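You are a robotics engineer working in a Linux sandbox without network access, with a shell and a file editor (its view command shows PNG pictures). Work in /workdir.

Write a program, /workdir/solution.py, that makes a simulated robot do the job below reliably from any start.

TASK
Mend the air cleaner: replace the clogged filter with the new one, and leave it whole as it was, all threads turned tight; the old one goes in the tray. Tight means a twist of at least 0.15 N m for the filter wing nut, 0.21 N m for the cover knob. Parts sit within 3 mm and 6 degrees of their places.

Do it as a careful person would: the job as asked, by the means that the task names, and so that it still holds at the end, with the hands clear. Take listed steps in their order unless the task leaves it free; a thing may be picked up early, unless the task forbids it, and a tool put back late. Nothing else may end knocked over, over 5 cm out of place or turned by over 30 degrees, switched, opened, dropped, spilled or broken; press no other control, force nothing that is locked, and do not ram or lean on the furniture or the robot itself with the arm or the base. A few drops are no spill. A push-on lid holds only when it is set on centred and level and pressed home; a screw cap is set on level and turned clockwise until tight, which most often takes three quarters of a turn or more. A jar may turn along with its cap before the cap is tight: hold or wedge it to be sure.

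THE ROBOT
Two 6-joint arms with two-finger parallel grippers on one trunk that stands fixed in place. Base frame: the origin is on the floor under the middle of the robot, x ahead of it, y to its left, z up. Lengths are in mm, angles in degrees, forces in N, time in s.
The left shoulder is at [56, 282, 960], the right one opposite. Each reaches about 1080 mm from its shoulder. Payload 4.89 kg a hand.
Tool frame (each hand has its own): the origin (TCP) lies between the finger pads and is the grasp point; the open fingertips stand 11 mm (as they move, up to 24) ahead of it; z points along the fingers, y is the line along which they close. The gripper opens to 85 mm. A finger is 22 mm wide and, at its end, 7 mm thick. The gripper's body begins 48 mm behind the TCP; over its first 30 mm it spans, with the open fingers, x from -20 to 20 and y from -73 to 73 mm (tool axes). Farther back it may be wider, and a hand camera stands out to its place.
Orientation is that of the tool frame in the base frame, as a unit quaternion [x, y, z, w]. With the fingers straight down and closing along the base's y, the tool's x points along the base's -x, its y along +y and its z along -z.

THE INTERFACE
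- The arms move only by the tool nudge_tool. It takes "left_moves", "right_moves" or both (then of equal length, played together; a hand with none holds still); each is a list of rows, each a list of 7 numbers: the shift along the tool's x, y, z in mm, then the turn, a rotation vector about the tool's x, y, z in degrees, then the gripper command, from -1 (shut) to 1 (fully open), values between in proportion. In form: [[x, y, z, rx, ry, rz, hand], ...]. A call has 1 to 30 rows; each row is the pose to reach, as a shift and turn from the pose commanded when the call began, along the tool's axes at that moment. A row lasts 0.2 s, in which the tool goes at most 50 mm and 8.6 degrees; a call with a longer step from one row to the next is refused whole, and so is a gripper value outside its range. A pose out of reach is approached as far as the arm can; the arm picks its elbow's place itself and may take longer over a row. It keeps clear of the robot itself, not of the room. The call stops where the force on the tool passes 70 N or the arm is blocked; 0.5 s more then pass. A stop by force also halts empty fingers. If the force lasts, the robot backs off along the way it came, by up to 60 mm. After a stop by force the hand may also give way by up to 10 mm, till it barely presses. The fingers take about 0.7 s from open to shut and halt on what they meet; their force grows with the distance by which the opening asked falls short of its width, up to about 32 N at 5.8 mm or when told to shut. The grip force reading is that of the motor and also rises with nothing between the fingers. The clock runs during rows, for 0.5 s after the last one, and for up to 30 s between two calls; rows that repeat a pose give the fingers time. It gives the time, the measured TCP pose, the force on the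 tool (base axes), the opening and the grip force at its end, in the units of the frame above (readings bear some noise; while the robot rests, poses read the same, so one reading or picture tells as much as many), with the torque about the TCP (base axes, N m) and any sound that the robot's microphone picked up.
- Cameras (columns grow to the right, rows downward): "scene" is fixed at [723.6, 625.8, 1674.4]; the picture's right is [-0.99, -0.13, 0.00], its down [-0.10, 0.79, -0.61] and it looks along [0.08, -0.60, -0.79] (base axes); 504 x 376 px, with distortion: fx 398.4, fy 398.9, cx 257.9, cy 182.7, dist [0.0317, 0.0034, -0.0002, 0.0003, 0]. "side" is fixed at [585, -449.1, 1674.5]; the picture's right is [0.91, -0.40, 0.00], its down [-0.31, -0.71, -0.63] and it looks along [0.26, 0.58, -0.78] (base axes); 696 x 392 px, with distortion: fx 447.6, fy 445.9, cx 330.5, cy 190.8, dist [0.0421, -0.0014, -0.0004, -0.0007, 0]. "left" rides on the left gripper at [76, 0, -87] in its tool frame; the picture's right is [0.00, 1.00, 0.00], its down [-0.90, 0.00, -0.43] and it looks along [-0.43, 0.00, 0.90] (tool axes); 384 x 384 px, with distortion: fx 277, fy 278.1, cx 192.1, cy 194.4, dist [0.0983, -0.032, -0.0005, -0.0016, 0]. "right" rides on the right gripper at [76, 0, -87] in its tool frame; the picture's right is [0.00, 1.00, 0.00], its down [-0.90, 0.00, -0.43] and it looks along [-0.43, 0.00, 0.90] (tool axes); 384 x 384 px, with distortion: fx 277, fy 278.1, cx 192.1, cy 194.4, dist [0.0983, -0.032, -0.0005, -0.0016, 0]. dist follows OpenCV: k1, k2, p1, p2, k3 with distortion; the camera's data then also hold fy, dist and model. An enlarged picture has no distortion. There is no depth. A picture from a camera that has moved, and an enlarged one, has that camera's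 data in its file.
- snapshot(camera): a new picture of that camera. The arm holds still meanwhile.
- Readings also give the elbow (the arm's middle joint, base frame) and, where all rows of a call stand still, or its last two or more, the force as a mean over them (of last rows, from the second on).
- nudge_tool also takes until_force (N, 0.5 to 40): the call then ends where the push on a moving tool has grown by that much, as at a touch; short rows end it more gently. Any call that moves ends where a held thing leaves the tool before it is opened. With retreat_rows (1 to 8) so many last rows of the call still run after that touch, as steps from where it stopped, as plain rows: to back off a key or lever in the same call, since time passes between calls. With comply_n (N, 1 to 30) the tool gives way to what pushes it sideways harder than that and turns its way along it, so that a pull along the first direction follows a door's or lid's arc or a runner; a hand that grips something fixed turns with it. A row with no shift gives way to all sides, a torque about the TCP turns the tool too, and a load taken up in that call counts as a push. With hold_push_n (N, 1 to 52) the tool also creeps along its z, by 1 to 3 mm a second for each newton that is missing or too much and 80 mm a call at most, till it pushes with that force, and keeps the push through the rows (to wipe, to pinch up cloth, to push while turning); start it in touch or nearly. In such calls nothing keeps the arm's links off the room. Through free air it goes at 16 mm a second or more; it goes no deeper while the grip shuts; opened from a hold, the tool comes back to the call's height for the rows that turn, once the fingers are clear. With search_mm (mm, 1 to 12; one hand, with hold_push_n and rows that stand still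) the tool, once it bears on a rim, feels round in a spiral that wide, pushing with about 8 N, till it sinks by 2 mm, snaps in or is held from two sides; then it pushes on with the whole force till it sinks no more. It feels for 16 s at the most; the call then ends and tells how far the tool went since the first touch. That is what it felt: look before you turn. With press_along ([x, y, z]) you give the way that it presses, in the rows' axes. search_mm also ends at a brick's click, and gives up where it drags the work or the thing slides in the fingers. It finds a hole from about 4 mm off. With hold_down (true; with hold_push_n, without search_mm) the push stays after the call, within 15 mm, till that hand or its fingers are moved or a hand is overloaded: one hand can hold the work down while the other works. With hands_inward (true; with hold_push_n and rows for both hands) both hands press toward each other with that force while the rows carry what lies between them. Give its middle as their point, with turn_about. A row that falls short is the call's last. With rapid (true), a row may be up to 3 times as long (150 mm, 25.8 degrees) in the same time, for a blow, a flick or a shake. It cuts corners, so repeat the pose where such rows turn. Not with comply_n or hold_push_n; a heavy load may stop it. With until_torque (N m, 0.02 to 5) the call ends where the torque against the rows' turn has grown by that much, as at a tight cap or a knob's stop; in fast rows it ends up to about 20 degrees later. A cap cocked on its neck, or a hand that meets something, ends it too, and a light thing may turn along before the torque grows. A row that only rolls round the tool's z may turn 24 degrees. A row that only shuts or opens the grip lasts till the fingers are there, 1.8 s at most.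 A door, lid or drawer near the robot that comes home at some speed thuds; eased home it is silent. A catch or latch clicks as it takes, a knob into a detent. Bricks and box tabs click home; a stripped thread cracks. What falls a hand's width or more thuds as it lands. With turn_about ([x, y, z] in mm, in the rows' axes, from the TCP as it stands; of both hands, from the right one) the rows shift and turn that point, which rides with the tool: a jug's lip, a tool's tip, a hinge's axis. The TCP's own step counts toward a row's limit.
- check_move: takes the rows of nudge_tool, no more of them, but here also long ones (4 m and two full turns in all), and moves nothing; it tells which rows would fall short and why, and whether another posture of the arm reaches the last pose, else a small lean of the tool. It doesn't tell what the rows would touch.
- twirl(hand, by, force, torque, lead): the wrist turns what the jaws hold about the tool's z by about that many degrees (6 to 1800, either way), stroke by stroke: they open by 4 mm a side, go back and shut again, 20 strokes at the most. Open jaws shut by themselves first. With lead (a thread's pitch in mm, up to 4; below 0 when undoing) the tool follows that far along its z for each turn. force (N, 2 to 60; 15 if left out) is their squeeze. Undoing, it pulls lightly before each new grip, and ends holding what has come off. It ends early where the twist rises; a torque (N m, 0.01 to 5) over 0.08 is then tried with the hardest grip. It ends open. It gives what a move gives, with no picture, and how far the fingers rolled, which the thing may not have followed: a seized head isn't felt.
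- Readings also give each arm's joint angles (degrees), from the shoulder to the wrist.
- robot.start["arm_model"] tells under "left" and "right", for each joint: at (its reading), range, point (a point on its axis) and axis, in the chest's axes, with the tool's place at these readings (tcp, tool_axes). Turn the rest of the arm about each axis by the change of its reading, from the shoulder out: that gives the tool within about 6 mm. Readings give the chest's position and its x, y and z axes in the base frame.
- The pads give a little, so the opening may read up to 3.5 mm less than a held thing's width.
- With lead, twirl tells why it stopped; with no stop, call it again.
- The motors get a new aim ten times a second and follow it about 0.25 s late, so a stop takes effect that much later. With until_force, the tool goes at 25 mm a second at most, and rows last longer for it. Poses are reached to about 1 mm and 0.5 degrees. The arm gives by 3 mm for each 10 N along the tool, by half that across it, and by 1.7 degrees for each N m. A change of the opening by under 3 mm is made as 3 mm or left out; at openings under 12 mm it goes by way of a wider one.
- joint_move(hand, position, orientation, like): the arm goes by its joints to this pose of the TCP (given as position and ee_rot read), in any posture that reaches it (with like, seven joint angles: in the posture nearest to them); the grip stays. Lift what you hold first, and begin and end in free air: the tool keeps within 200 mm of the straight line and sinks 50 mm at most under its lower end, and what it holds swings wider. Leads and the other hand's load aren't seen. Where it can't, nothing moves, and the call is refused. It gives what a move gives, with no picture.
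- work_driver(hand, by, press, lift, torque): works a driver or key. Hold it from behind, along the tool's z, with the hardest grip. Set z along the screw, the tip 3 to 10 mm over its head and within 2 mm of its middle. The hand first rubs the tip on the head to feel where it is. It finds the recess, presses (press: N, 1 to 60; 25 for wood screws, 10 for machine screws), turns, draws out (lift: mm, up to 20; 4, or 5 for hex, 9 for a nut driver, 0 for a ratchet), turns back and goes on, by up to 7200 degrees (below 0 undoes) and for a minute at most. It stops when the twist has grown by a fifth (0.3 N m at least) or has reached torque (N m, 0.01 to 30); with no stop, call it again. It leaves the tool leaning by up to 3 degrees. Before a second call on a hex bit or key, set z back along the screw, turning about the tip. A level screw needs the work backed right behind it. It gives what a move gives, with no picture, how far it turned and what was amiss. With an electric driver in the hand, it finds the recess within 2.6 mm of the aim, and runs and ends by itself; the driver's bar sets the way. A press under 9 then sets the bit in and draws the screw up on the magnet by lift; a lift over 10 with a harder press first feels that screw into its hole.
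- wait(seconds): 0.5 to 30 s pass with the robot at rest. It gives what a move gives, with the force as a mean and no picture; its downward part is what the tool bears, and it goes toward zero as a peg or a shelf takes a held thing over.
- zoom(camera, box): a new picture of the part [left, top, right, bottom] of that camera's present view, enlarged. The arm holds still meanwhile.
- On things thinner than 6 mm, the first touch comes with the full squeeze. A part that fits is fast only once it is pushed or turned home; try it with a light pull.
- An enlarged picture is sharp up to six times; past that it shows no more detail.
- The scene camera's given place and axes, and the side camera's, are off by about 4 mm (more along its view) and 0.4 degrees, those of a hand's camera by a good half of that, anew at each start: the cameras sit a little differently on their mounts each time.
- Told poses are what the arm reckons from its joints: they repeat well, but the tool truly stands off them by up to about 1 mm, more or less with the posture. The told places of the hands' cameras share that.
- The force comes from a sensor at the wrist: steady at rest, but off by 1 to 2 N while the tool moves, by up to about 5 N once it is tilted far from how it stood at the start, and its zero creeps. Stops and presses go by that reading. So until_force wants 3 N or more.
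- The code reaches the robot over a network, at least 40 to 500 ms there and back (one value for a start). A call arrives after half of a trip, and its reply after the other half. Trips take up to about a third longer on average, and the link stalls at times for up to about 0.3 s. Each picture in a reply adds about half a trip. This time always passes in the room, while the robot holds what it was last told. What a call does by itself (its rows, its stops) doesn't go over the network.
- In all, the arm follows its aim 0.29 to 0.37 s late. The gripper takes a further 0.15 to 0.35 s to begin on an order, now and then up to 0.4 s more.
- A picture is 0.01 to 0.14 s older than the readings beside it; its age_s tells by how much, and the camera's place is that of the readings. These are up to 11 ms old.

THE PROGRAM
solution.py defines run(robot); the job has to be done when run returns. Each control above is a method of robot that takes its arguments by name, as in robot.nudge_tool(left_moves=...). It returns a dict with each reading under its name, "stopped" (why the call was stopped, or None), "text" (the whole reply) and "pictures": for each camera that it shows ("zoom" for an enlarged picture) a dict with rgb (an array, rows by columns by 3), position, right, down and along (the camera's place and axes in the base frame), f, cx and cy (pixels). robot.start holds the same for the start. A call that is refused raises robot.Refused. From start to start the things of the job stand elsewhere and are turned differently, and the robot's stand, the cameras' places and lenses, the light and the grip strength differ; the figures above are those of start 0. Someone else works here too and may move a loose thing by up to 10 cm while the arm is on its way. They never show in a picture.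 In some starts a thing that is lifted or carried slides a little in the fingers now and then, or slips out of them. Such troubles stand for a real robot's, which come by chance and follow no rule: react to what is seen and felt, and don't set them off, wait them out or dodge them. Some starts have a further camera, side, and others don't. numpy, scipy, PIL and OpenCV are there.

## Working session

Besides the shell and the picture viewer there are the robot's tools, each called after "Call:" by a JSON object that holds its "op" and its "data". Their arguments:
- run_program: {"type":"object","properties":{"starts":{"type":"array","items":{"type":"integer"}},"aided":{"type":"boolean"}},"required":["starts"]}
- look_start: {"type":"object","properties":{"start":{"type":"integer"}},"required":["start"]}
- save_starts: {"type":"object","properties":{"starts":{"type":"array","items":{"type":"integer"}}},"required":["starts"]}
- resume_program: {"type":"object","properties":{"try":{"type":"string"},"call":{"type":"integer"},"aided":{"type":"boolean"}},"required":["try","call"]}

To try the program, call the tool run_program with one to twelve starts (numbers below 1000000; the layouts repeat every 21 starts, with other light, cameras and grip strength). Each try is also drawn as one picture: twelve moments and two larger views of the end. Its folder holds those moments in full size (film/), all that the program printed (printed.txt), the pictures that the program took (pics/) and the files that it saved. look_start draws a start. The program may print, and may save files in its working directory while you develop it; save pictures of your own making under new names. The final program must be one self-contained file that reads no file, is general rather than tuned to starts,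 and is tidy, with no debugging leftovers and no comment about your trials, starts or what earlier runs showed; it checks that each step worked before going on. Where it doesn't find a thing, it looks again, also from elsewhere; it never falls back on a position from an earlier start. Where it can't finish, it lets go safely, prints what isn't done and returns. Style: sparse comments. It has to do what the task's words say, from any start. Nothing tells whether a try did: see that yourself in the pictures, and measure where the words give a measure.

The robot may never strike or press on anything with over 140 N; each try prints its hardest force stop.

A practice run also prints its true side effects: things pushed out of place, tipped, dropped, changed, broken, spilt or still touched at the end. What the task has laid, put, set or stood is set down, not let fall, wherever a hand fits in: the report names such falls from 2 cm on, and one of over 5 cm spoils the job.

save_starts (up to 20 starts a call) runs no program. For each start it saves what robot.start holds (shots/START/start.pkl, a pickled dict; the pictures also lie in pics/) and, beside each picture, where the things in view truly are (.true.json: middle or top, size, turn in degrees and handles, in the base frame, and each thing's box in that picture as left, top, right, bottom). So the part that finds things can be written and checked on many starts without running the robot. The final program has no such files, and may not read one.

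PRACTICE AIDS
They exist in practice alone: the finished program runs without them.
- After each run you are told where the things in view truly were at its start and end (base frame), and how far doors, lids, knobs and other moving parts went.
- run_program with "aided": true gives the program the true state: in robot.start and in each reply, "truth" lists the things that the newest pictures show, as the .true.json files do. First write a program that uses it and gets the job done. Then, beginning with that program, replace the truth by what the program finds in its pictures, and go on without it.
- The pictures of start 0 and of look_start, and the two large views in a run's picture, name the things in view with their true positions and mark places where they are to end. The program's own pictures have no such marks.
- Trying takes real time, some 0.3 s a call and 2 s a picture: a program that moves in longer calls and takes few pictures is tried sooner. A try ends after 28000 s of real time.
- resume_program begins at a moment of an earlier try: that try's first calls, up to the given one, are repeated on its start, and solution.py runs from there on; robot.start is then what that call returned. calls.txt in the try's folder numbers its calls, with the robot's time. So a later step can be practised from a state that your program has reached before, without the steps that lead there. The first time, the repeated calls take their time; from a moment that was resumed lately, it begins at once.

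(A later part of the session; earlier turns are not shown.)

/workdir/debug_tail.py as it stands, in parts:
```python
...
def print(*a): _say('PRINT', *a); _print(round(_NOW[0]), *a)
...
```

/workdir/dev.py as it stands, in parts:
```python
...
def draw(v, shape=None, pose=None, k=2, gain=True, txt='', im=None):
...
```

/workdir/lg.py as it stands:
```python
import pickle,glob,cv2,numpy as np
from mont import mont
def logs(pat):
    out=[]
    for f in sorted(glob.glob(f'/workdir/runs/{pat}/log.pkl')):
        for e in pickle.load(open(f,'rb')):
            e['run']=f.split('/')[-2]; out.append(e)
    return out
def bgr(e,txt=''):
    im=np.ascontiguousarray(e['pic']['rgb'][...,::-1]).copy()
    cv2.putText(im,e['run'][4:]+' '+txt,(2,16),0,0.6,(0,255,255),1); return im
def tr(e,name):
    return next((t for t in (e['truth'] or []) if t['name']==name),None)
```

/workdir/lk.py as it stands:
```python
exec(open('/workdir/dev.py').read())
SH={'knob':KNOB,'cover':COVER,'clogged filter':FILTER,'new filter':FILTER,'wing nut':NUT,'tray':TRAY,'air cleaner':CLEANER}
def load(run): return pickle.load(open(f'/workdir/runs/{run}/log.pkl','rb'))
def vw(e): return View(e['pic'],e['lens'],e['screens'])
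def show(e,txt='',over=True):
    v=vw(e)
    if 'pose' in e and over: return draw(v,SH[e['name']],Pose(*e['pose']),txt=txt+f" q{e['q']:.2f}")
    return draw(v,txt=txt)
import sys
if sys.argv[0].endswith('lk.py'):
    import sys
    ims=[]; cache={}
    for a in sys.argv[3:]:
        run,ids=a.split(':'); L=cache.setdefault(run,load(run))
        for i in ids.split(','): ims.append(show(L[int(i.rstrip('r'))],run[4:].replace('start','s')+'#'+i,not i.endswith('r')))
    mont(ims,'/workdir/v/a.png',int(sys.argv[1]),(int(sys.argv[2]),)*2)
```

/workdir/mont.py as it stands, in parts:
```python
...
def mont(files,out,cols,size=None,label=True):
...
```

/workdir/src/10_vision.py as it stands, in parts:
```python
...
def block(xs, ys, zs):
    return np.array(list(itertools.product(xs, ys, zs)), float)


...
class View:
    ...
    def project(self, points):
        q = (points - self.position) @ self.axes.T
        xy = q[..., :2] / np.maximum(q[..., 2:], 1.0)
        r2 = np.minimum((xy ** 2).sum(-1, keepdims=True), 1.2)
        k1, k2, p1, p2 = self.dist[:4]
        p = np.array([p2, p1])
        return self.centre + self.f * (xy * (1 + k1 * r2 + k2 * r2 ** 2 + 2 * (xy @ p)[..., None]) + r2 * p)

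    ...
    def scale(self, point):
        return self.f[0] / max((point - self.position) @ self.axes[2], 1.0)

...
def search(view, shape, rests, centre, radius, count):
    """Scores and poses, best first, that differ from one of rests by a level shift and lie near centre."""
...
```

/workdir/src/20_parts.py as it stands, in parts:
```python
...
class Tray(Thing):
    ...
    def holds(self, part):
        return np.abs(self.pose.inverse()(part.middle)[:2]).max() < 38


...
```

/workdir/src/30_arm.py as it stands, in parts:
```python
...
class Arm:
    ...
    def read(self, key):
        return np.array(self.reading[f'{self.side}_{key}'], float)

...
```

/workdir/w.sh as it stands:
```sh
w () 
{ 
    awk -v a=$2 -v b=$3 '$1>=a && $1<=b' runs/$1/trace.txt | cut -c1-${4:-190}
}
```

```bash
cd /workdir && . w.sh; w 029_start201 520 660 175 | grep -v "snap#" | awk '!/play/ || /stopped|w 1[0-9]\.|w 0/' | head -70
```

```text
 520.1   inspect#31 left wing nut [840.3 501.  750.4] yaw 165 tilt 0 moved [-0.2  0.   0. ] q 0.74 true [839.0, 501.0, 749.0] yaw -15.0 tilt 0
 520.1   PLAN wing nut tilt 0 left [840.3 501.  767.3 -14.9   0. ] 50
 524.2   inspect#32 left wing nut [840.6 501.1 750.4] yaw 165 tilt 0 moved [0.3 0.1 0. ] q 0.76 true [839.0, 501.0, 749.0] yaw -15.0 tilt 0
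 527.2     play l 1 [840.3 501.  767.3 -14.9   0. ] at [840.8 501.1 767.8] -14 w 16.7 Fz -0.2 Mz 0.01 [ 0.8 -0.3]  
 528.8     play l 3 [840.3 501.  800.3 -14.9   0. ] at [840.6 500.7 800.7] -14 w 16.7 Fz -1.2 Mz -0.02 [ 0.5 -0.2]  
 528.8 > mount wing nut
 531.6 PRINT Trying again: the wing nut slipped out of the fingers.
 531.6 > relocate wing nut
 533.5     play l 1 [830.6 354.3 901.4  -7.5   0.2] at [830.5 353.9 901.7] -7 w 14.1 Fz -1.0 Mz -0.01 [ 0.6 -0.2]  
 535.0     play l 3 [830.4 354.3 941.4  -7.5   0.2] at [830.2 354.  941.3] -7 w 14.1 Fz -0.8 Mz -0.01 [ 1.1 -0.4]  
 539.2 > find wing nut
 539.2   inspect#34 left wing nut [787.9 411.6 750.5] yaw 129 tilt 84 moved [-6.4 -4.2 -0.2] q 0.3 true [832.0, 384.0, 749.0] yaw -44.0 tilt 0
 539.2   inspect#35 left wing nut [833.2 383.5 750.4] yaw 136 tilt 0 moved [0.4 0.2 0. ] q 0.69 true [832.0, 384.0, 749.0] yaw -44.0 tilt 0
 539.2 > pick wing nut left
 539.2   PLAN wing nut tilt 0 left [833.2 383.5 767.3 -44.2   0. ] 50
 557.0   inspect#36 left wing nut [833.2 384.2 750.4] yaw 136 tilt 0 moved [-0.   0.6 -0. ] q 0.77 true [832.0, 384.0, 749.0] yaw -44.0 tilt 0
 557.0   PLAN wing nut tilt 0 left [833.2 384.2 767.3 -44.3   0. ] 50
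 561.8   inspect#37 left wing nut [833.2 384.1 750.4] yaw 136 tilt 0 moved [ 0.  -0.1 -0. ] q 0.73 true [832.0, 384.0, 749.0] yaw -44.0 tilt 0
 564.6     play l 1 [833.2 384.2 767.3 -44.3   0. ] at [832.9 383.4 767. ] -45 w 16.7 Fz -0.3 Mz 0.01 [0.6 0. ]  
 566.2     play l 3 [833.2 384.2 800.3 -44.3   0. ] at [833.  383.6 800.4] -45 w 16.7 Fz -0.7 Mz -0.01 [ 0.8 -0.2]  
 566.2 > mount wing nut
 567.8     play l 3 [833.  383.6 841.3 -44.6  -0.1] at [832.9 383.1 841.1] -45 w 16.7 Fz -0.9 Mz -0.01 [ 0.9 -0.4]  
 571.1 PRINT Trying again: the wing nut slipped out of the fingers.
 571.1 > relocate wing nut
 573.0     play l 1 [822.6 219.6 988.5  -4.8   0.3] at [822.3 218.9 988.4] -5 w 14.1 Fz -0.6 Mz 0.0 [1.  0.3]  
 574.5     play l 3 [ 822.4  219.6 1028.5   -4.8    0.3] at [ 822.4  219.  1028. ] -5 w 14.1 Fz -0.8 Mz -0.01 [0.7 0. ]  
 578.9 > spot_on_stud wing nut
 580.3   inspect#38 left wing nut [822.2 200.3 918.8] yaw -3 tilt 0 moved [1.2 0.1 0. ] q 0.14 true [822.0, 243.0, 749.0] yaw 27.0 tilt 0
 580.3 > find wing nut
 580.3   inspect#40 left wing nut [823.7 243.  750.4] yaw 27 tilt 0 moved [ 0.3 -0.9  0. ] q 0.73 true [822.0, 243.0, 749.0] yaw 27.0 tilt 0
 580.3 > pick wing nut left
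 580.3   PLAN wing nut tilt 0 left [820.3 249.6 766.9 -62.7  45. ] 47
 598.9   inspect#41 left wing nut [823.9 242.7 750.4] yaw 28 tilt 0 moved [ 0.3 -0.4  0. ] q 0.68 true [822.0, 243.0, 749.0] yaw 27.0 tilt 0
 598.9   PLAN wing nut tilt 0 left [820.5 249.2 766.9 -62.5  45. ] 47
 606.9   inspect#42 left wing nut [823.7 242.9 750.4] yaw 27 tilt 0 moved [-0.2  0.3  0. ] q 0.66 true [822.0, 243.0, 749.0] yaw 27.0 tilt 0
 611.6 > free_spot  [795.3 296.9 811.8] wing nut
 611.6 > set_down left [800.  330.  741.3]
 616.3     play l 12 [800.  337.9 755.2 -90.   44.7] at [800.2 338.3 767.4] -90 w 37.6 Fz -0.2 Mz 0.08 [-0.4  1.4] {'until_force': 4} stopped in row 10 (left hand): the force 
 620.2   inspect#43 left wing nut [800.8 330.5 750.4] yaw 0 tilt 0 moved [0.6 0.1 0. ] q 0.75 true [799.0, 331.0, 749.0] yaw 0.0 tilt 0
 620.2 > pick wing nut left
 620.2   PLAN wing nut tilt 0 left [803.9 330.5 769.3   0.3 -15. ] 50
 626.8   inspect#44 left wing nut [800.8 331.5 750.4] yaw 0 tilt 0 moved [-0.  1.  0.] q 0.83 true [799.0, 331.0, 749.0] yaw 0.0 tilt 0
 626.8   PLAN wing nut tilt 0 left [803.9 331.5 769.3   0.1 -15. ] 50
 632.2   inspect#45 left wing nut [800.7 331.6 750.4] yaw 0 tilt 0 moved [-0.1  0.2  0. ] q 0.83 true [799.0, 331.0, 749.0] yaw 0.0 tilt 0
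 635.4     play l 1 [803.9 331.5 769.3   0.1 -15. ] at [803.8 331.  768.8] 0 w 16.7 Fz 0.7 Mz -0.01 [ 1.6 -0.6]  
 637.3     play l 5 [816.6 331.5 816.6   0.1 -15. ] at [816.7 331.8 816.3] 0 w 16.7 Fz -0.1 Mz -0.03 [ 1.4 -0.4]  
 637.3 > free_spot  [813.7 331.7 797.9] wing nut
 637.3 > set_down left [800.  330.  741.3]
 638.7     play l 2 [803.  330.  790.8   0.  -14.8] at [803.  329.5 791.1] 0 w 16.7 Fz 0.6 Mz -0.01 [ 1.6 -0.4]  
 641.6     play l 12 [803.  330.  756.8   0.  -14.8] at [803.1 329.6 768.4] 0 w 16.7 Fz 1.4 Mz 0.01 [1.8 0.1] {'until_force': 4} stopped in row 11 (left hand): the force on th
 645.2   inspect#46 left wing nut [799.8 329.6 750.4] yaw 0 tilt 0 moved [-0.3  0.1  0. ] q 0.83 true [799.0, 329.0, 749.0] yaw 0.0 tilt 0
 645.2 > pick wing nut left
 645.2   PLAN wing nut tilt 0 left [802.9 329.6 769.3   0.3 -15. ] 50
 647.6   inspect#47 left wing nut [799.7 329.9 750.4] yaw 0 tilt 0 moved [-0.1  0.4  0. ] q 0.8 true [799.0, 329.0, 749.0] yaw 0.0 tilt 0
 647.6   PLAN wing nut tilt 0 left [802.8 329.9 769.3   0.2 -15. ] 50
 653.0   inspect#48 left wing nut [799.9 329.9 750.4] yaw 0 tilt 0 moved [ 0.2  0.  -0. ] q 0.84 true [799.0, 329.0, 749.0] yaw 0.0 tilt 0
 656.0     play l 1 [802.8 329.9 769.3   0.2 -15. ] at [802.7 330.3 769.5] 1 w 16.7 Fz 1.1 Mz 0.0 [ 1.9 -0.3]  
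 658.0     play l 5 [815.5 330.  816.6   0.2 -15. ] at [815.5 329.9 817. ] 1 w 16.7 Fz 0.0 Mz -0.04 [ 1.5 -0.2]  
 658.0 > free_spot  [812.5 329.9 797.9] wing nut
 658.0 > set_down left [800.  330.  741.3]
 659.4     play l 2 [803.  330.  791.5   0.  -15.3] at [803.8 330.3 791.6] 0 w 16.7 Fz 0.5 Mz -0.01 [ 1.7 -0.2]  
```

```bash
cd /workdir && . w.sh; w 029_start207 500 590 175 | grep -v "snap#" | awk '!/play/ || /stopped|w 1[0-9]\.|w 0/' | head -45
```

```text
 500.9   inspect#33 left wing nut [691.  391.4 748.6] yaw 164 tilt 0 moved [-0.1  0.3  0. ] q 0.8 true [691.0, 391.0, 749.0] yaw -16.0 tilt 0
 502.8     play l 1 [691.2 391.1 765.5 -16.1   0. ] at [691.2 390.9 765.6] -16 w 16.7 Fz 0.3 Mz 0.01 [-0.6 -0.1]  
 504.2     play l 3 [691.2 391.1 798.5 -16.1   0. ] at [691.3 390.4 798.7] -16 w 16.7 Fz -0.7 Mz 0.0 [-0.3 -0.2]  
 504.2 > mount wing nut
 505.6     play l 3 [691.3 390.4 839.5 -16.    0. ] at [691.5 391.  839. ] -16 w 16.7 Fz -1.0 Mz -0.02 [-0.3 -0.4]  
 507.6 PRINT Trying again: the wing nut slipped out of the fingers.
 507.6 > relocate wing nut
 509.1     play l 1 [747.9 329.4 910.7  -9.5  -0.2] at [747.8 329.7 910.6] -10 w 13.9 Fz -0.5 Mz 0.0 [-0.6  0.1]  
 510.5     play l 3 [748.1 329.4 950.7  -9.5  -0.2] at [748.  329.7 951. ] -10 w 13.9 Fz -0.5 Mz -0.03 [-0.1  0.2]  
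 514.3 > find wing nut
 514.3   inspect#35 left wing nut [714.7 328.2 746.5] yaw 121 tilt 122 moved [0.1 1.4 0.4] q 0.66 true [713.0, 328.0, 747.0] yaw -56.0 tilt 123
 514.3   inspect#36 left wing nut [774.8 463.4 748.4] yaw -132 tilt 87 moved [-3.8  4.7 -0.1] q 0.34 true [713.0, 328.0, 747.0] yaw -56.0 tilt 123
 514.3   inspect#37 left wing nut [842.5 249.3 749.8] yaw 59 tilt 77 moved [-8.4 -3.9 -0.4] q 0.36 true [713.0, 328.0, 747.0] yaw -56.0 tilt 123
 514.3 > pick wing nut left
 514.3   PLAN wing nut tilt 122 left [714.6 328.1 763.9  34.4   0. ] 58
 532.3   inspect#38 left wing nut [714.  328.4 746.8] yaw 119 tilt 122 moved [-0.6  0.2  0.3] q 0.71 true [713.0, 328.0, 747.0] yaw -56.0 tilt 123
 532.3   PLAN wing nut tilt 122 left [713.9 328.3 763.9  33.8   0. ] 58
 537.9   inspect#39 left wing nut [714.  328.5 746.5] yaw 120 tilt 120 moved [ 0.1  0.2 -0.5] q 0.71 true [713.0, 328.0, 747.0] yaw -56.0 tilt 123
 542.7 > free_spot  [713.7 328.1 782.4] wing nut
 542.7 > set_down left [690.  360.  739.5]
 547.1     play l 12 [698.7 360.  750.    0.  -32.4] at [699.2 360.8 765. ] 0 w 38.1 Fz 0.0 Mz 0.12 [-1.4  1.3] {'until_force': 4} stopped in row 9 (left hand): the force on t
 550.2   inspect#40 left wing nut [683.4 360.7 746.5] yaw 87 tilt 122 moved [-8.5 -0.2  3.6] q 0.55 true [683.0, 361.0, 747.0] yaw -91.0 tilt 123
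 550.2 > pick wing nut left
 550.2   PLAN wing nut tilt 122 left [683.3 360.7 763.9  -0.4   0. ] 58
 554.1   inspect#41 left wing nut [683.2 360.8 746.8] yaw 93 tilt 122 moved [-0.2 -0.1  0.1] q 0.75 true [683.0, 361.0, 747.0] yaw -91.0 tilt 123
 554.1   PLAN wing nut tilt 122 left [683.1 360.8 763.9  -1.7   0. ] 58
 559.4   inspect#42 left wing nut [683.7 360.9 746.2] yaw 89 tilt 122 moved [ 0.4  0.2 -0.5] q 0.74 true [683.0, 361.0, 747.0] yaw -91.0 tilt 123
 563.1 > free_spot  [683.4 360.7 781.7] wing nut
 563.1 > set_down left [690.  360.  739.5]
 567.3     play l 12 [698.6 360.  750.8   0.  -31.8] at [698.6 360.  764.9] 0 w 38.1 Fz -0.4 Mz 0.11 [-1.8  1.2] {'until_force': 4} stopped in row 9 (left hand): the force on 
 570.6   inspect#43 left wing nut [683.2 360.3 746.5] yaw 92 tilt 122 moved [-8.3  0.8  3.6] q 0.55 true [683.0, 360.0, 747.0] yaw -87.0 tilt 123
 570.6 > pick wing nut left
 570.6   PLAN wing nut tilt 122 left [683.1 360.3 763.9   3.8   0. ] 58
 574.4   inspect#44 left wing nut [683.7 360.2 746.5] yaw 90 tilt 122 moved [ 0.5 -0.2  0. ] q 0.69 true [683.0, 360.0, 747.0] yaw -87.0 tilt 123
 574.4   PLAN wing nut tilt 122 left [683.5 360.2 763.9   3.2   0. ] 58
 579.5   inspect#45 left wing nut [683.2 360.5 746.5] yaw 90 tilt 122 moved [-0.5  0.2 -0.1] q 0.75 true [683.0, 360.0, 747.0] yaw -87.0 tilt 123
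 584.0 > free_spot  [683.8 359.9 780.9] wing nut
 584.0 > set_down left [690.  360.  739.5]
 588.5     play l 12 [699.  360.  751.1   0.  -32.3] at [699.  360.4 765. ] 0 w 37.7 Fz 0.0 Mz 0.13 [-1.3  1.2] {'until_force': 4} stopped in row 9 (left hand): the force on t
```

```bash
cd /workdir && . w.sh; w 029_start205 548 640 220 | grep -v "snap#" | head -52
```

```text
 550.2 PRINT Trying again: the wing nut slipped out of the fingers.
 550.2 > relocate wing nut
 552.0     play l 1 [820.8 221.1 957.8  -3.4   0.2] at [820.7 221.  957.8] -4 w 13.9 Fz 0.4 Mz 0.0 [0.3 0.2]  
 553.5     play l 3 [820.6 221.1 997.8  -3.4   0.2] at [820.7 221.1 998.1] -4 w 13.9 Fz 0.6 Mz 0.0 [ 0.4 -0.1]  
 555.5     play l 1 [820.6 221.1 997.8  -3.4   0.2] at [820.8 221.1 998. ] -4 w 70.0 Fz 0.6 Mz 0.0 [0.5 0.1]  
 557.8 > find wing nut
 557.8   inspect#30 left wing nut [808.4 266.5 747.8] yaw 25 tilt 122 moved [-0.1  0.1  1.3] q 0.68 true [808.0, 266.0, 747.0] yaw 18.0 tilt 123
 557.8 > pick wing nut left
 557.8   PLAN wing nut tilt 122 left [808.3 266.7 764.3 -74.2   0. ] 58
 574.1     play l 1 [820.8 221.1 998.   -3.6   0.2] at [820.8 221.1 998. ] -4 w 58.8 Fz 0.7 Mz 0.0 [0.5 0. ]  
 576.9     play l 9 [808.3 266.7 800.1 -74.2   0. ] at [807.9 266.5 799.4] -74 w 58.8 Fz 0.5 Mz 0.01 [0.2 0.2]  
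 576.9   inspect#31 left wing nut [809.4 266.6 746.9] yaw 16 tilt 123 moved [ 1.3  0.2 -0.8] q 0.72 true [808.0, 266.0, 747.0] yaw 18.0 tilt 123
 576.9   PLAN wing nut tilt 123 left [809.3 266.7 764.3 -71.6   0. ] 58
 580.0     play l 1 [808.3 266.7 800.1 -74.2   0. ] at [807.9 266.4 799.6] -74 w 58.8 Fz 0.4 Mz 0.01 [0.5 0.1]  
 581.2     play l 1 [809.3 266.7 799.3 -71.6   0. ] at [809.8 266.7 799.8] -72 w 58.8 Fz 0.7 Mz 0.01 [ 0.5 -0.2]  
 583.5     play l 1 [809.3 266.7 764.3 -71.6   0. ] at [809.2 266.2 764.7] -72 w 58.8 Fz 0.6 Mz 0.01 [ 0.1 -0.3] {'until_force': 5} 
 583.5   inspect#32 left wing nut [809.2 266.7 747. ] yaw 14 tilt 121 moved [-0.1  0.  -0.1] q 0.7 true [808.0, 266.0, 747.0] yaw 18.0 tilt 123
 586.9     play l 1 [809.3 266.7 764.3 -71.6   0. ] at [809.9 266.7 764.7] -72 w 37.9 Fz 0.8 Mz 0.01 [ 0.4 -0.5]  
 588.4     play l 3 [809.3 266.7 799.3 -71.6   0. ] at [809.5 266.6 799.2] -72 w 37.9 Fz -0.3 Mz 0.0 [0.4 0.1]  
 588.4 > free_spot  [809.4 266.7 781.4] wing nut
 588.4 > set_down left [820.  290.  739.9]
 592.7     play l 16 [826.8 296.8 785.3  45.  -32.4] at [826.9 296.6 786.1] 45 w 37.9 Fz -1.9 Mz -0.23 [ 2.  -1.4]  
 595.5     play l 12 [826.8 296.8 751.3  45.  -32.4] at [827.2 297.  765.5] 45 w 37.9 Fz -1.1 Mz -0.15 [ 1.1 -0.9] {'until_force': 4} stopped in row 10 (left hand): the force on the tool changed
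 597.2     play l 1 [827.2 297.  765.5  44.7 -32.4] at [827.1 297.1 765.5] 45 w 58.3 Fz -1.8 Mz -0.19 [ 1.7 -1.4]  
 599.2     play l 5 [854.1 323.6 825.2  44.7 -32.4] at [840.5 319.  807.4] 43 w 55.2 Fz -31.4 Mz -1.15 [-28.2  -9.6]  
 599.2   inspect#33 left wing nut [816.4 287.2 746.8] yaw 136 tilt 122 moved [-5.3 -3.9  3.4] q 0.63 true [816.0, 286.0, 747.0] yaw 137.0 tilt 123
 599.2 > pick wing nut left
 599.2   PLAN wing nut tilt 122 left [816.3 287.1 764.3  47.7   0. ] 58
 601.9     play l 1 [840.5 319.  807.4  43.3 -33.1] at [841.3 318.  806.2] 43 w 55.2 Fz -35.0 Mz -1.24 [-21. -12.]  
 603.4     play l 5 [816.3 287.1 799.1  47.7   0. ] at [843.  315.  811.2] 45 w 58.3 Fz -2.1 Mz -0.15 [ 1.9 -0.8]  stopped in row 4 (left hand): the force on the tool passed i
 603.4 PRINT Trying again: the arm was stopped on its way.
 603.4 > pick wing nut left
 603.4   PLAN wing nut tilt 122 left [816.3 287.1 764.3  47.7   0. ] 58
 605.7     play l 6 [670.9 301.  869.9  45.4   0. ] at [670.  299.8 869.7] 46 w 58.3 Fz 0.3 Mz 0.0 [0.5 0.2]  
 606.8     play l 1 [670.9 301.  869.9  47.7   0. ] at [670.4 299.7 869.7] 48 w 58.3 Fz 0.3 Mz 0.0 [0.4 0.1]  
 608.8     play l 5 [816.3 287.1 869.9  47.7   0. ] at [815.9 286.4 870.5] 48 w 58.3 Fz 0.1 Mz 0.0 [-0.1 -0.4]  
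 610.6     play l 4 [816.3 287.1 799.1  47.7   0. ] at [816.3 286.4 800.2] 48 w 58.3 Fz 0.9 Mz 0.01 [0.3 0.2]  
 610.6   inspect#34 left wing nut [816.7 287.3 746.9] yaw 135 tilt 122 moved [0.4 0.1 0.1] q 0.73 true [816.0, 286.0, 747.0] yaw 137.0 tilt 123
 610.6   PLAN wing nut tilt 122 left [816.6 287.2 764.3  47.1   0. ] 58
 613.3     play l 1 [816.3 287.1 799.1  47.7   0. ] at [816.2 286.4 800.3] 48 w 58.3 Fz 0.8 Mz 0.01 [0.4 0.5]  
 614.6     play l 1 [816.6 287.2 799.2  47.1   0. ] at [816.8 287.7 798.9] 48 w 58.3 Fz 0.6 Mz 0.01 [0.6 0.1]  
 616.9     play l 1 [816.6 287.2 764.3  47.1   0. ] at [816.8 287.4 763.1] 48 w 58.3 Fz 0.8 Mz 0.01 [ 0.4 -0.2] {'until_force': 5} 
 616.9   inspect#35 left wing nut [816.5 287.  746.8] yaw 138 tilt 120 moved [ 0.  -0.2 -0.4] q 0.7 true [816.0, 286.0, 747.0] yaw 137.0 tilt 123
 620.6     play l 1 [816.6 287.2 764.3  47.1   0. ] at [816.8 287.4 763.2] 47 w 37.9 Fz 0.9 Mz 0.01 [ 0.  -0.3]  
 622.1     play l 3 [816.6 287.2 799.2  47.1   0. ] at [816.7 287.1 798.6] 47 w 37.9 Fz 0.3 Mz -0.01 [ 0.3 -0.1]  
 622.1 > free_spot  [816.6 287.  782.3] wing nut
 622.1 > set_down left [820.  290.  739.9]
 624.3     play l 5 [826.3 296.3 784.1  45.  -32.6] at [826.2 296.3 784.2] 45 w 37.9 Fz -2.1 Mz -0.22 [ 2.  -1.4]  
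 626.9     play l 12 [826.3 296.3 750.1  45.  -32.6] at [826.1 296.2 765.3] 45 w 37.9 Fz -0.4 Mz -0.19 [ 1.7 -0.8] {'until_force': 4} stopped in row 9 (left hand): the force on the tool changed 
 628.6     play l 1 [826.1 296.2 765.3  45.2 -32.1] at [826.1 296.2 765.3] 45 w 58.3 Fz -1.4 Mz -0.18 [ 1.8 -1.1]  
 630.6     play l 5 [852.5 322.8 825.   45.2 -32.1] at [840.3 318.  807.7] 43 w 55.2 Fz -31.9 Mz -1.24 [-23.9 -11. ]  
 630.6   inspect#36 left wing nut [814.4 284.3 746.9] yaw 132 tilt 123 moved [-6.5 -6.7  3.7] q 0.62 true [814.0, 283.0, 747.0] yaw 133.0 tilt 123
```

```bash
cd /workdir && ls runs/029_start205/film runs/029_start205/pics | tail -60 | tr '\n' ' '; python3 lk.py 3 400 029_start205:29r,31r,32r,33r,34r,36r
```

```text
292_zoom.json 292_zoom.png 295_zoom.json 295_zoom.png 298_zoom.json 298_zoom.png 305_zoom.json 305_zoom.png 313_zoom.json 313_zoom.png 317_zoom.json 317_zoom.png 320_zoom.json 320_zoom.png 329_left.json 329_left.png 330_zoom.json 330_zoom.png 334_zoom.json 334_zoom.png 338_zoom.json 338_zoom.png 345_zoom.json 345_zoom.png 353_zoom.json 353_zoom.png 357_zoom.json 357_zoom.png 364_zoom.json 364_zoom.png 373_zoom.json 373_zoom.png 377_zoom.json 377_zoom.png 384_zoom.json 384_zoom.png 392_zoom.json 392_zoom.png 396_zoom.json 396_zoom.png 403_zoom.json 403_zoom.png 411_zoom.json 411_zoom.png 415_zoom.json 415_zoom.png 422_zoom.json 422_zoom.png 430_zoom.json 430_zoom.png 435_zoom.json 435_zoom.png 442_zoom.json 442_zoom.png 449_zoom.json 449_zoom.png 453_zoom.json 453_zoom.png 461_zoom.json 461_zoom.png 
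```

View /workdir/v/a.png

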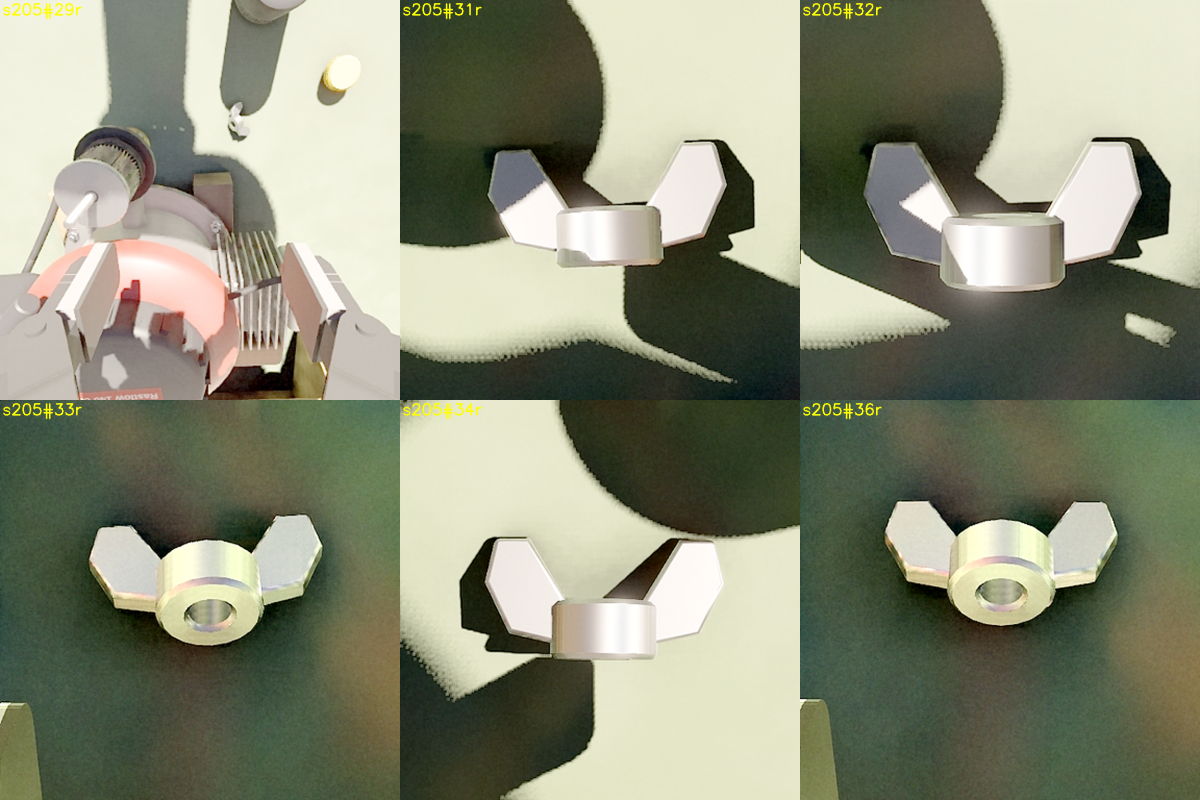

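View /workdir/runs/029_start205/film.png

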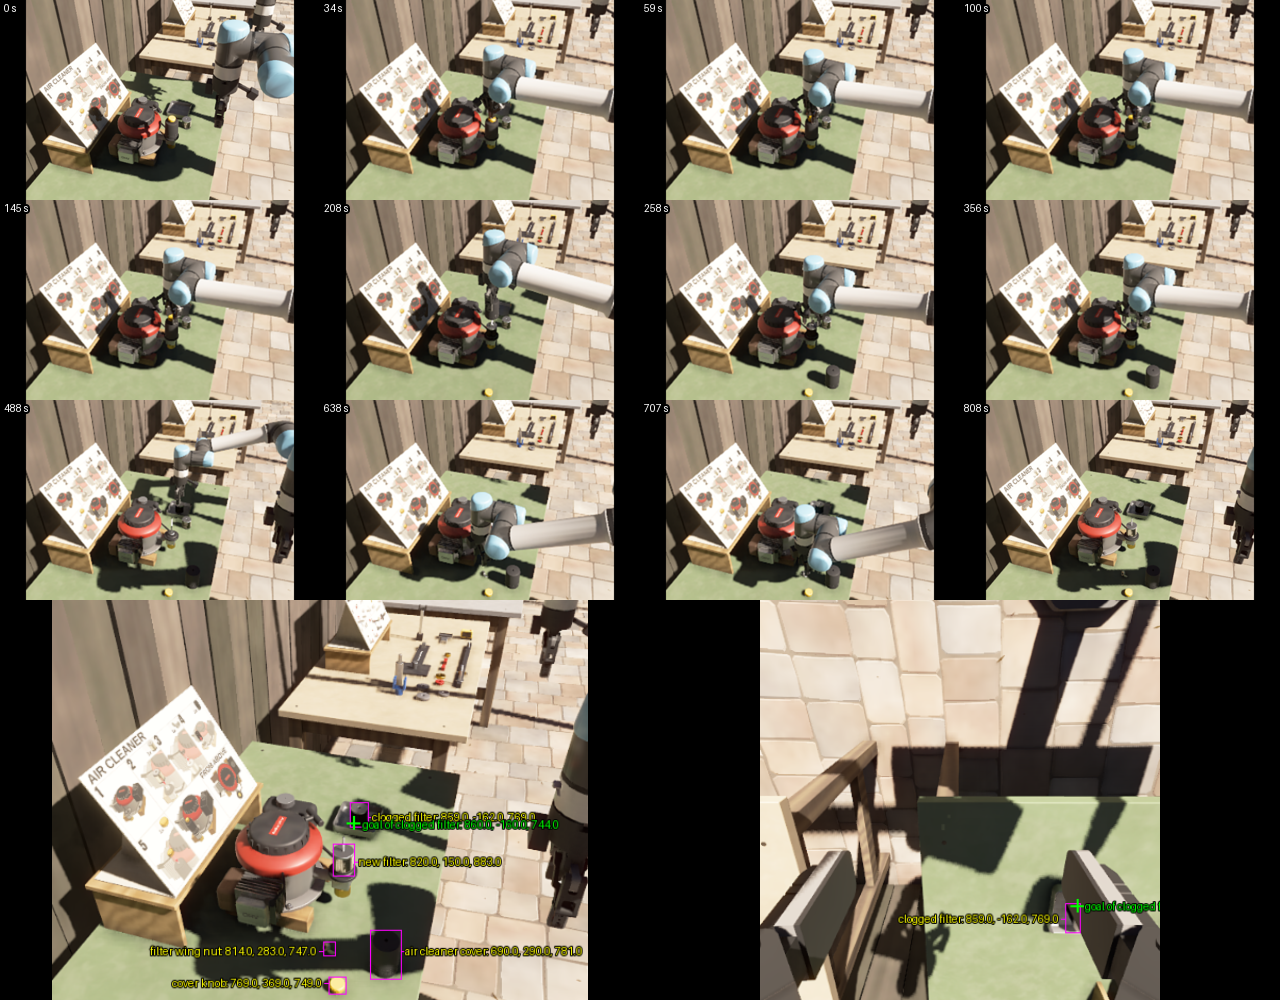

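```bash
cd /workdir && cat > t20.py <<'EOF'
import glob,re,collections
slips=collections.Counter(); holds=collections.defaultdict(list); n=0
for d in sorted(glob.glob('runs/0*_start*')):
    r=int(d[5:8])
    if r not in (14,15,19,20,21,25,27,28,29): continue
    n+=1
    for l in open(d+'/printed.txt'):
        m=re.search(r'the (.*) slipped',l)
        if m: slips[m[1]]+=1
    try: L=open(d+'/trace.txt').read().split('\n')
    except: continue
    if r<21: continue
    cur=None
    for l in L:
        m=re.search(r'> mount (.*)',l)
        if m: cur=m[1].strip()
        m=re.search(r'hold#\d+ (\w+) \[(.*?)\]',l)
        if m and cur: holds[cur].append(round(float(m[2].split()[2]))); cur=None
print(n,slips)
for k,v in holds.items(): print(k,sorted(collections.Counter(v).items()))
EOF
python3 t20.py; cat x_drop.py; grep -h "slipped" -B2 runs/029_start20[157]/trace.txt runs/029_start210/trace.txt | cut -c1-200 | head -30
```

```text
97 Counter({'wing nut': 19, 'cover': 17, 'knob': 14, 'clogged filter': 12, 'new filter': 10})
new filter [(46, 3), (47, 12), (48, 17), (49, 2), (54, 2)]
wing nut [(25, 2), (26, 18), (27, 12), (28, 2)]
cover [(69, 2), (70, 16), (71, 10), (72, 3), (77, 1), (78, 1)]
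knob [(24, 4), (25, 17), (26, 12)]

import random
_play0 = Arm.play
_DROP = dict(rng=None, left=None)
def _dropping(self, stances, **k):
    import inspect as _i
    D = _DROP
    if D['rng'] is None:
        D['rng'] = random.Random(int(abs(self.robot.start['right_position'][1]) * 1000) + 3)
        D['left'] = D['rng'].sample(['knob', 'cover', 'wing nut', 'clogged filter', 'new filter'], 2)
    rng = D['rng']
    names = [f.function for f in _i.stack()[:12]]
    if self.held and 'travel' in names and len(stances) >= 3 and self.held.name in D['left'] and rng.random() < 0.5:
        n = rng.randrange(1, len(stances))
        D['left'].remove(self.held.name)
        part = self.held; self.held = None
        _play0(self, stances[:max(1, n - 1)])
        self.opening = min(85, self.gap + 8)
        _play0(self, stances[max(1, n - 1):n + 1])
        part.pose = self.pose @ self.hold
        _say('DROP', part.name, part.middle)
        self.robot.wait(seconds=1.0)
        self.held = part; self.opening = 0
        return _play0(self, [self.stance])
    return _play0(self, stances, **k)
Arm.play = _dropping
 205.7 > set_down left [690.  340.  741.3]
 208.0     play l 6 [ 755.4  270.2 1035.3   -0.     0. ] at [ 755.7  270.5 1034.8] 0 w 58.1 Fz -1.2 Mz 0.0 [1.  0.2]  
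 210.4 PRINT Trying again: the cover slipped out of the fingers.
--
 528.8     play l 3 [840.3 501.  800.3 -14.9   0. ] at [840.6 500.7 800.7] -14 w 16.7 Fz -1.2 Mz -0.02 [ 0.5 -0.2]  
 528.8 > mount wing nut
 531.6 PRINT Trying again: the wing nut slipped out of the fingers.
--
 566.2 > mount wing nut
 567.8     play l 3 [833.  383.6 841.3 -44.6  -0.1] at [832.9 383.1 841.1] -45 w 16.7 Fz -0.9 Mz -0.01 [ 0.9 -0.4]  
 571.1 PRINT Trying again: the wing nut slipped out of the fingers.
--
 546.0     play l 3 [821.3 461.4 798.9 -15.7   0. ] at [821.2 461.4 798.7] -16 w 16.8 Fz 0.0 Mz 0.0 [0.5 0. ]  
 546.0 > mount wing nut
 550.2 PRINT Trying again: the wing nut slipped out of the fingers.
--
 150.7     play l 7 [795.4 359.8 989.5 135.1   0. ] at [794.9 360.5 990.1] 135 w 31.6 Fz -0.3 Mz -0.01 [-0.3 -0.3]  
 152.9     play l 7 [795.4 359.8 989.5   0.    0. ] at [795.3 360.6 989.6] 0 w 31.6 Fz -0.3 Mz -0.01 [0.  0.2]  
 155.3 PRINT Trying again: the knob slipped out of the fingers.
--
 504.2 > mount wing nut
 505.6     play l 3 [691.3 390.4 839.5 -16.    0. ] at [691.5 391.  839. ] -16 w 16.7 Fz -1.0 Mz -0.02 [-0.3 -0.4]  
 507.6 PRINT Trying again: the wing nut slipped out of the fingers.
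--
 443.1 > mount wing nut
 444.5     play l 3 [688.6 289.  840.6 -13.4  -0.2] at [688.7 289.2 840.8] -13 w 16.8 Fz -1.3 Mz -0.01 [-0.1  0.2]  
 445.9 PRINT Trying again: the wing nut slipped out of the fingers.
```

```bash
cd /workdir && cat eng.py dev.py | head -70; grep -n "snap#" runs/029_start205/trace.txt runs/029_start204/trace.txt runs/029_start208/trace.txt runs/029_start210/trace.txt runs/029_start212/trace.txt| cut -c1-80 | tr '\n' ';'
```

```text
from dev import *
CAL=pickle.load(open('cal.pkl','rb'))
ENG=[(0,0,33,845,853),(0,0,29,853,952),(0,0,24,790,845),(0,0,16,765,790),(35,0,20,795,835),(170,0,115,860,920),(170,0,88,920,950),(170,0,125,768,782),(170,0,90,740,860),
(60,85,26,740,770),(60,-85,26,740,770),(150,150,50,780,880),(150,205,45,780,880),(140,-140,50,820,920),(210,-140,50,820,920)]
def ov(e,v,K,k=2):
    im=draw(v,None,None,None,k)
    for x,y,r,z0,z1 in ENG:
        for z,c in ((z0,(255,128,0)),(z1,(0,0,255))):
            p=v.project(ring(r,z,48)+[K[0]+x,K[1]+y,0])*k
            cv2.polylines(im,[np.int32(p*16)],True,c,1,cv2.LINE_AA,4)
    return im
ims=[]
for run,tag in (('015_start21','survey'),('015_start26','parts'),('015_start23','survey'),('014_start4','table')):
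    L=logs(run); K=[tr(e,'cover knob') for e in L if tr(e,'cover knob')][0]['centre']
    for e in [e for e in L if e['tag']==tag][:2]:
        if len(ims)<6 and not (tag=='parts' and e['at'][2]<950): ims.append(ov(e,View(e['pic'],CAL[run][:7]),K))
mont(ims,'v/a.png',3,(620,620))
import glob
for f in sorted(glob.glob('/workdir/src/[0-3]*.py')): exec(open(f).read())
from lg import *
np.set_printoptions(suppress=True, precision=2, linewidth=170)
Z7=np.zeros(7)
CAL=pickle.load(open('/workdir/cal.pkl','rb'))
SHAPES={'cover knob':KNOB,'air cleaner cover':COVER,'clogged filter':FILTER,'new filter':FILTER,'filter wing nut':NUT}
NAME=dict(knob='cover knob',cover='air cleaner cover',nut='filter wing nut',old='clogged filter',filter='new filter')
def tpose(e,n):
    T=tr(e,n); return None if T is None else Pose(turned(T['yaw']),np.array([*T['centre'][:2],T['centre'][2]-SHAPES[n].middle[2]]))
def draw(v, shape=None, pose=None, k=2, gain=True, txt='', im=None):
    if im is None:
        im=np.ascontiguousarray(v.rgb[...,::-1])
        if gain:
            g=np.log(im.astype(np.float32)+6); lo,hi=np.percentile(g,[0.5,99.5]); im=np.clip((g-lo)/(hi-lo)*255,0,255).astype(np.uint8)
        im=cv2.resize(im,None,fx=k,fy=k,interpolation=cv2.INTER_CUBIC)
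    if pose is not None:
        W=pose(shape.points[shape.edges(v,pose)]); sh=v.shows(W)
        for p,s in zip(v.project(W),sh): cv2.circle(im,(int(((p[0]+.5)*k-.5)*16),int(((p[1]+.5)*k-.5)*16)),int(9*k),(0,0,255) if s else (255,128,0),-1,cv2.LINE_AA,4)
    cv2.putText(im,txt,(4,14*k),0,0.5*k,(0,255,255),k)
    return im
runs/029_start205/trace.txt:4:   4.4   snap#0 left;runs/029_start205/trace.txt:6:   4.4   snap#2 left;runs/029_start205/trace.txt:7:   4.4   snap#3 right;runs/029_start205/trace.txt:8:   4.4   snap#4 scene;runs/029_start205/trace.txt:10:   4.4   snap#5 left;runs/029_start205/trace.txt:13:   4.4   snap#7 left;runs/029_start205/trace.txt:316: 557.8   snap#29 left;runs/029_start204/trace.txt:4:   5.1   snap#0 left;runs/029_start204/trace.txt:6:   5.1   snap#2 left;runs/029_start204/trace.txt:7:   5.1   snap#3 right;runs/029_start204/trace.txt:8:   5.1   snap#4 scene;runs/029_start204/trace.txt:10:   5.1   snap#5 left;runs/029_start204/trace.txt:13:   5.1   snap#7 left;runs/029_start204/trace.txt:464: 772.9   snap#40 left;runs/029_start208/trace.txt:4:   3.8   snap#0 left;runs/029_start208/trace.txt:6:   3.8   snap#2 left;runs/029_start208/trace.txt:7:   3.8   snap#3 right;runs/029_start208/trace.txt:8:   3.8   snap#4 scene;runs/029_start208/trace.txt:10:   3.8   snap#5 left;runs/029_start208/trace.txt:13:   3.8   snap#7 left;runs/029_start208/trace.txt:108: 160.3   snap#14 left;runs/029_start208/trace.txt:110: 160.3   snap#16 scene;runs/029_start210/trace.txt:4:   4.0   snap#0 left;runs/029_start210/trace.txt:6:   4.0   snap#2 left;runs/029_start210/trace.txt:7:   4.0   snap#3 right;runs/029_start210/trace.txt:8:   4.0   snap#4 scene;runs/029_start210/trace.txt:10:   4.0   snap#5 left;runs/029_start210/trace.txt:13:   4.0   snap#7 left;runs/029_start210/trace.txt:300: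 452.7   snap#26 left;runs/029_start210/trace.txt:304: 452.7   snap#30 scene;runs/029_start210/trace.txt:309: 452.7   snap#35 side;runs/029_start210/trace.txt:316: 486.5   snap#40 left;runs/029_start212/trace.txt:4:   4.3   snap#0 left;runs/029_start212/trace.txt:9:   4.3   snap#5 right;runs/029_start212/trace.txt:11:   4.3   snap#7 left;runs/029_start212/trace.txt:12:   4.3   snap#8 right;runs/029_start212/trace.txt:13:   4.3   snap#9 scene;runs/029_start212/trace.txt:15:   4.3   snap#10 left;runs/029_start212/trace.txt:18:   4.3   snap#12 left;runs/029_start212/trace.txt:23:   4.3   snap#17 right;
```

```bash
cd /workdir && cat > t21.py <<'EOF'
exec(open('lk.py').read().split('import sys')[0])
def boxdraw(im,v,S,b,c,k):
    P=block(*b)+S; uv=(v.project(P)+.5)*k-.5
    for i in range(8):
        for j in range(i):
            if bin(i^j).count('1')==1: cv2.line(im,tuple(np.int32(uv[i]*16)),tuple(np.int32(uv[j]*16)),c,1,cv2.LINE_AA,4)
B=eval(open('boxes.txt').read())
ims=[]
for run,i,y in (('029_start205',29,150),('029_start204',40,150),('029_start208',14,200),('029_start210',26,150),('029_start212',7,-150),('029_start210',40,150)):
    e=load(run)[i]; v=vw(e); S=np.array([820.,y,740]); k=4
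    im=draw(v,k=k)
    for b in B: boxdraw(im,v,S,b,(0,0,255),k)
    c=(v.project(S+[150,150,100])*k).astype(int); h=int(110*v.scale(S+[150,150,100])*k)
    im=cv2.copyMakeBorder(im,900,900,900,900,0); c=np.clip(c,0,1536)+900
    ims.append(cv2.resize(im[c[1]-h:c[1]+h,c[0]-h:c[0]+h],(480,480)))
    print(run,(v.position-S).round())
mont(ims,'v/a.png',3,(480,480))
EOF
echo "[((105,205),(85,175),(45,140))]" > boxes.txt; python3 t21.py
```

```text
029_start205 [-74.  76. 343.]
029_start204 [-103.  111.  378.]
029_start208 [-102.  101.  378.]
029_start210 [-171.  116.  267.]
029_start212 [-255.  319.  498.]
029_start210 [-144.   -3.  385.]
```

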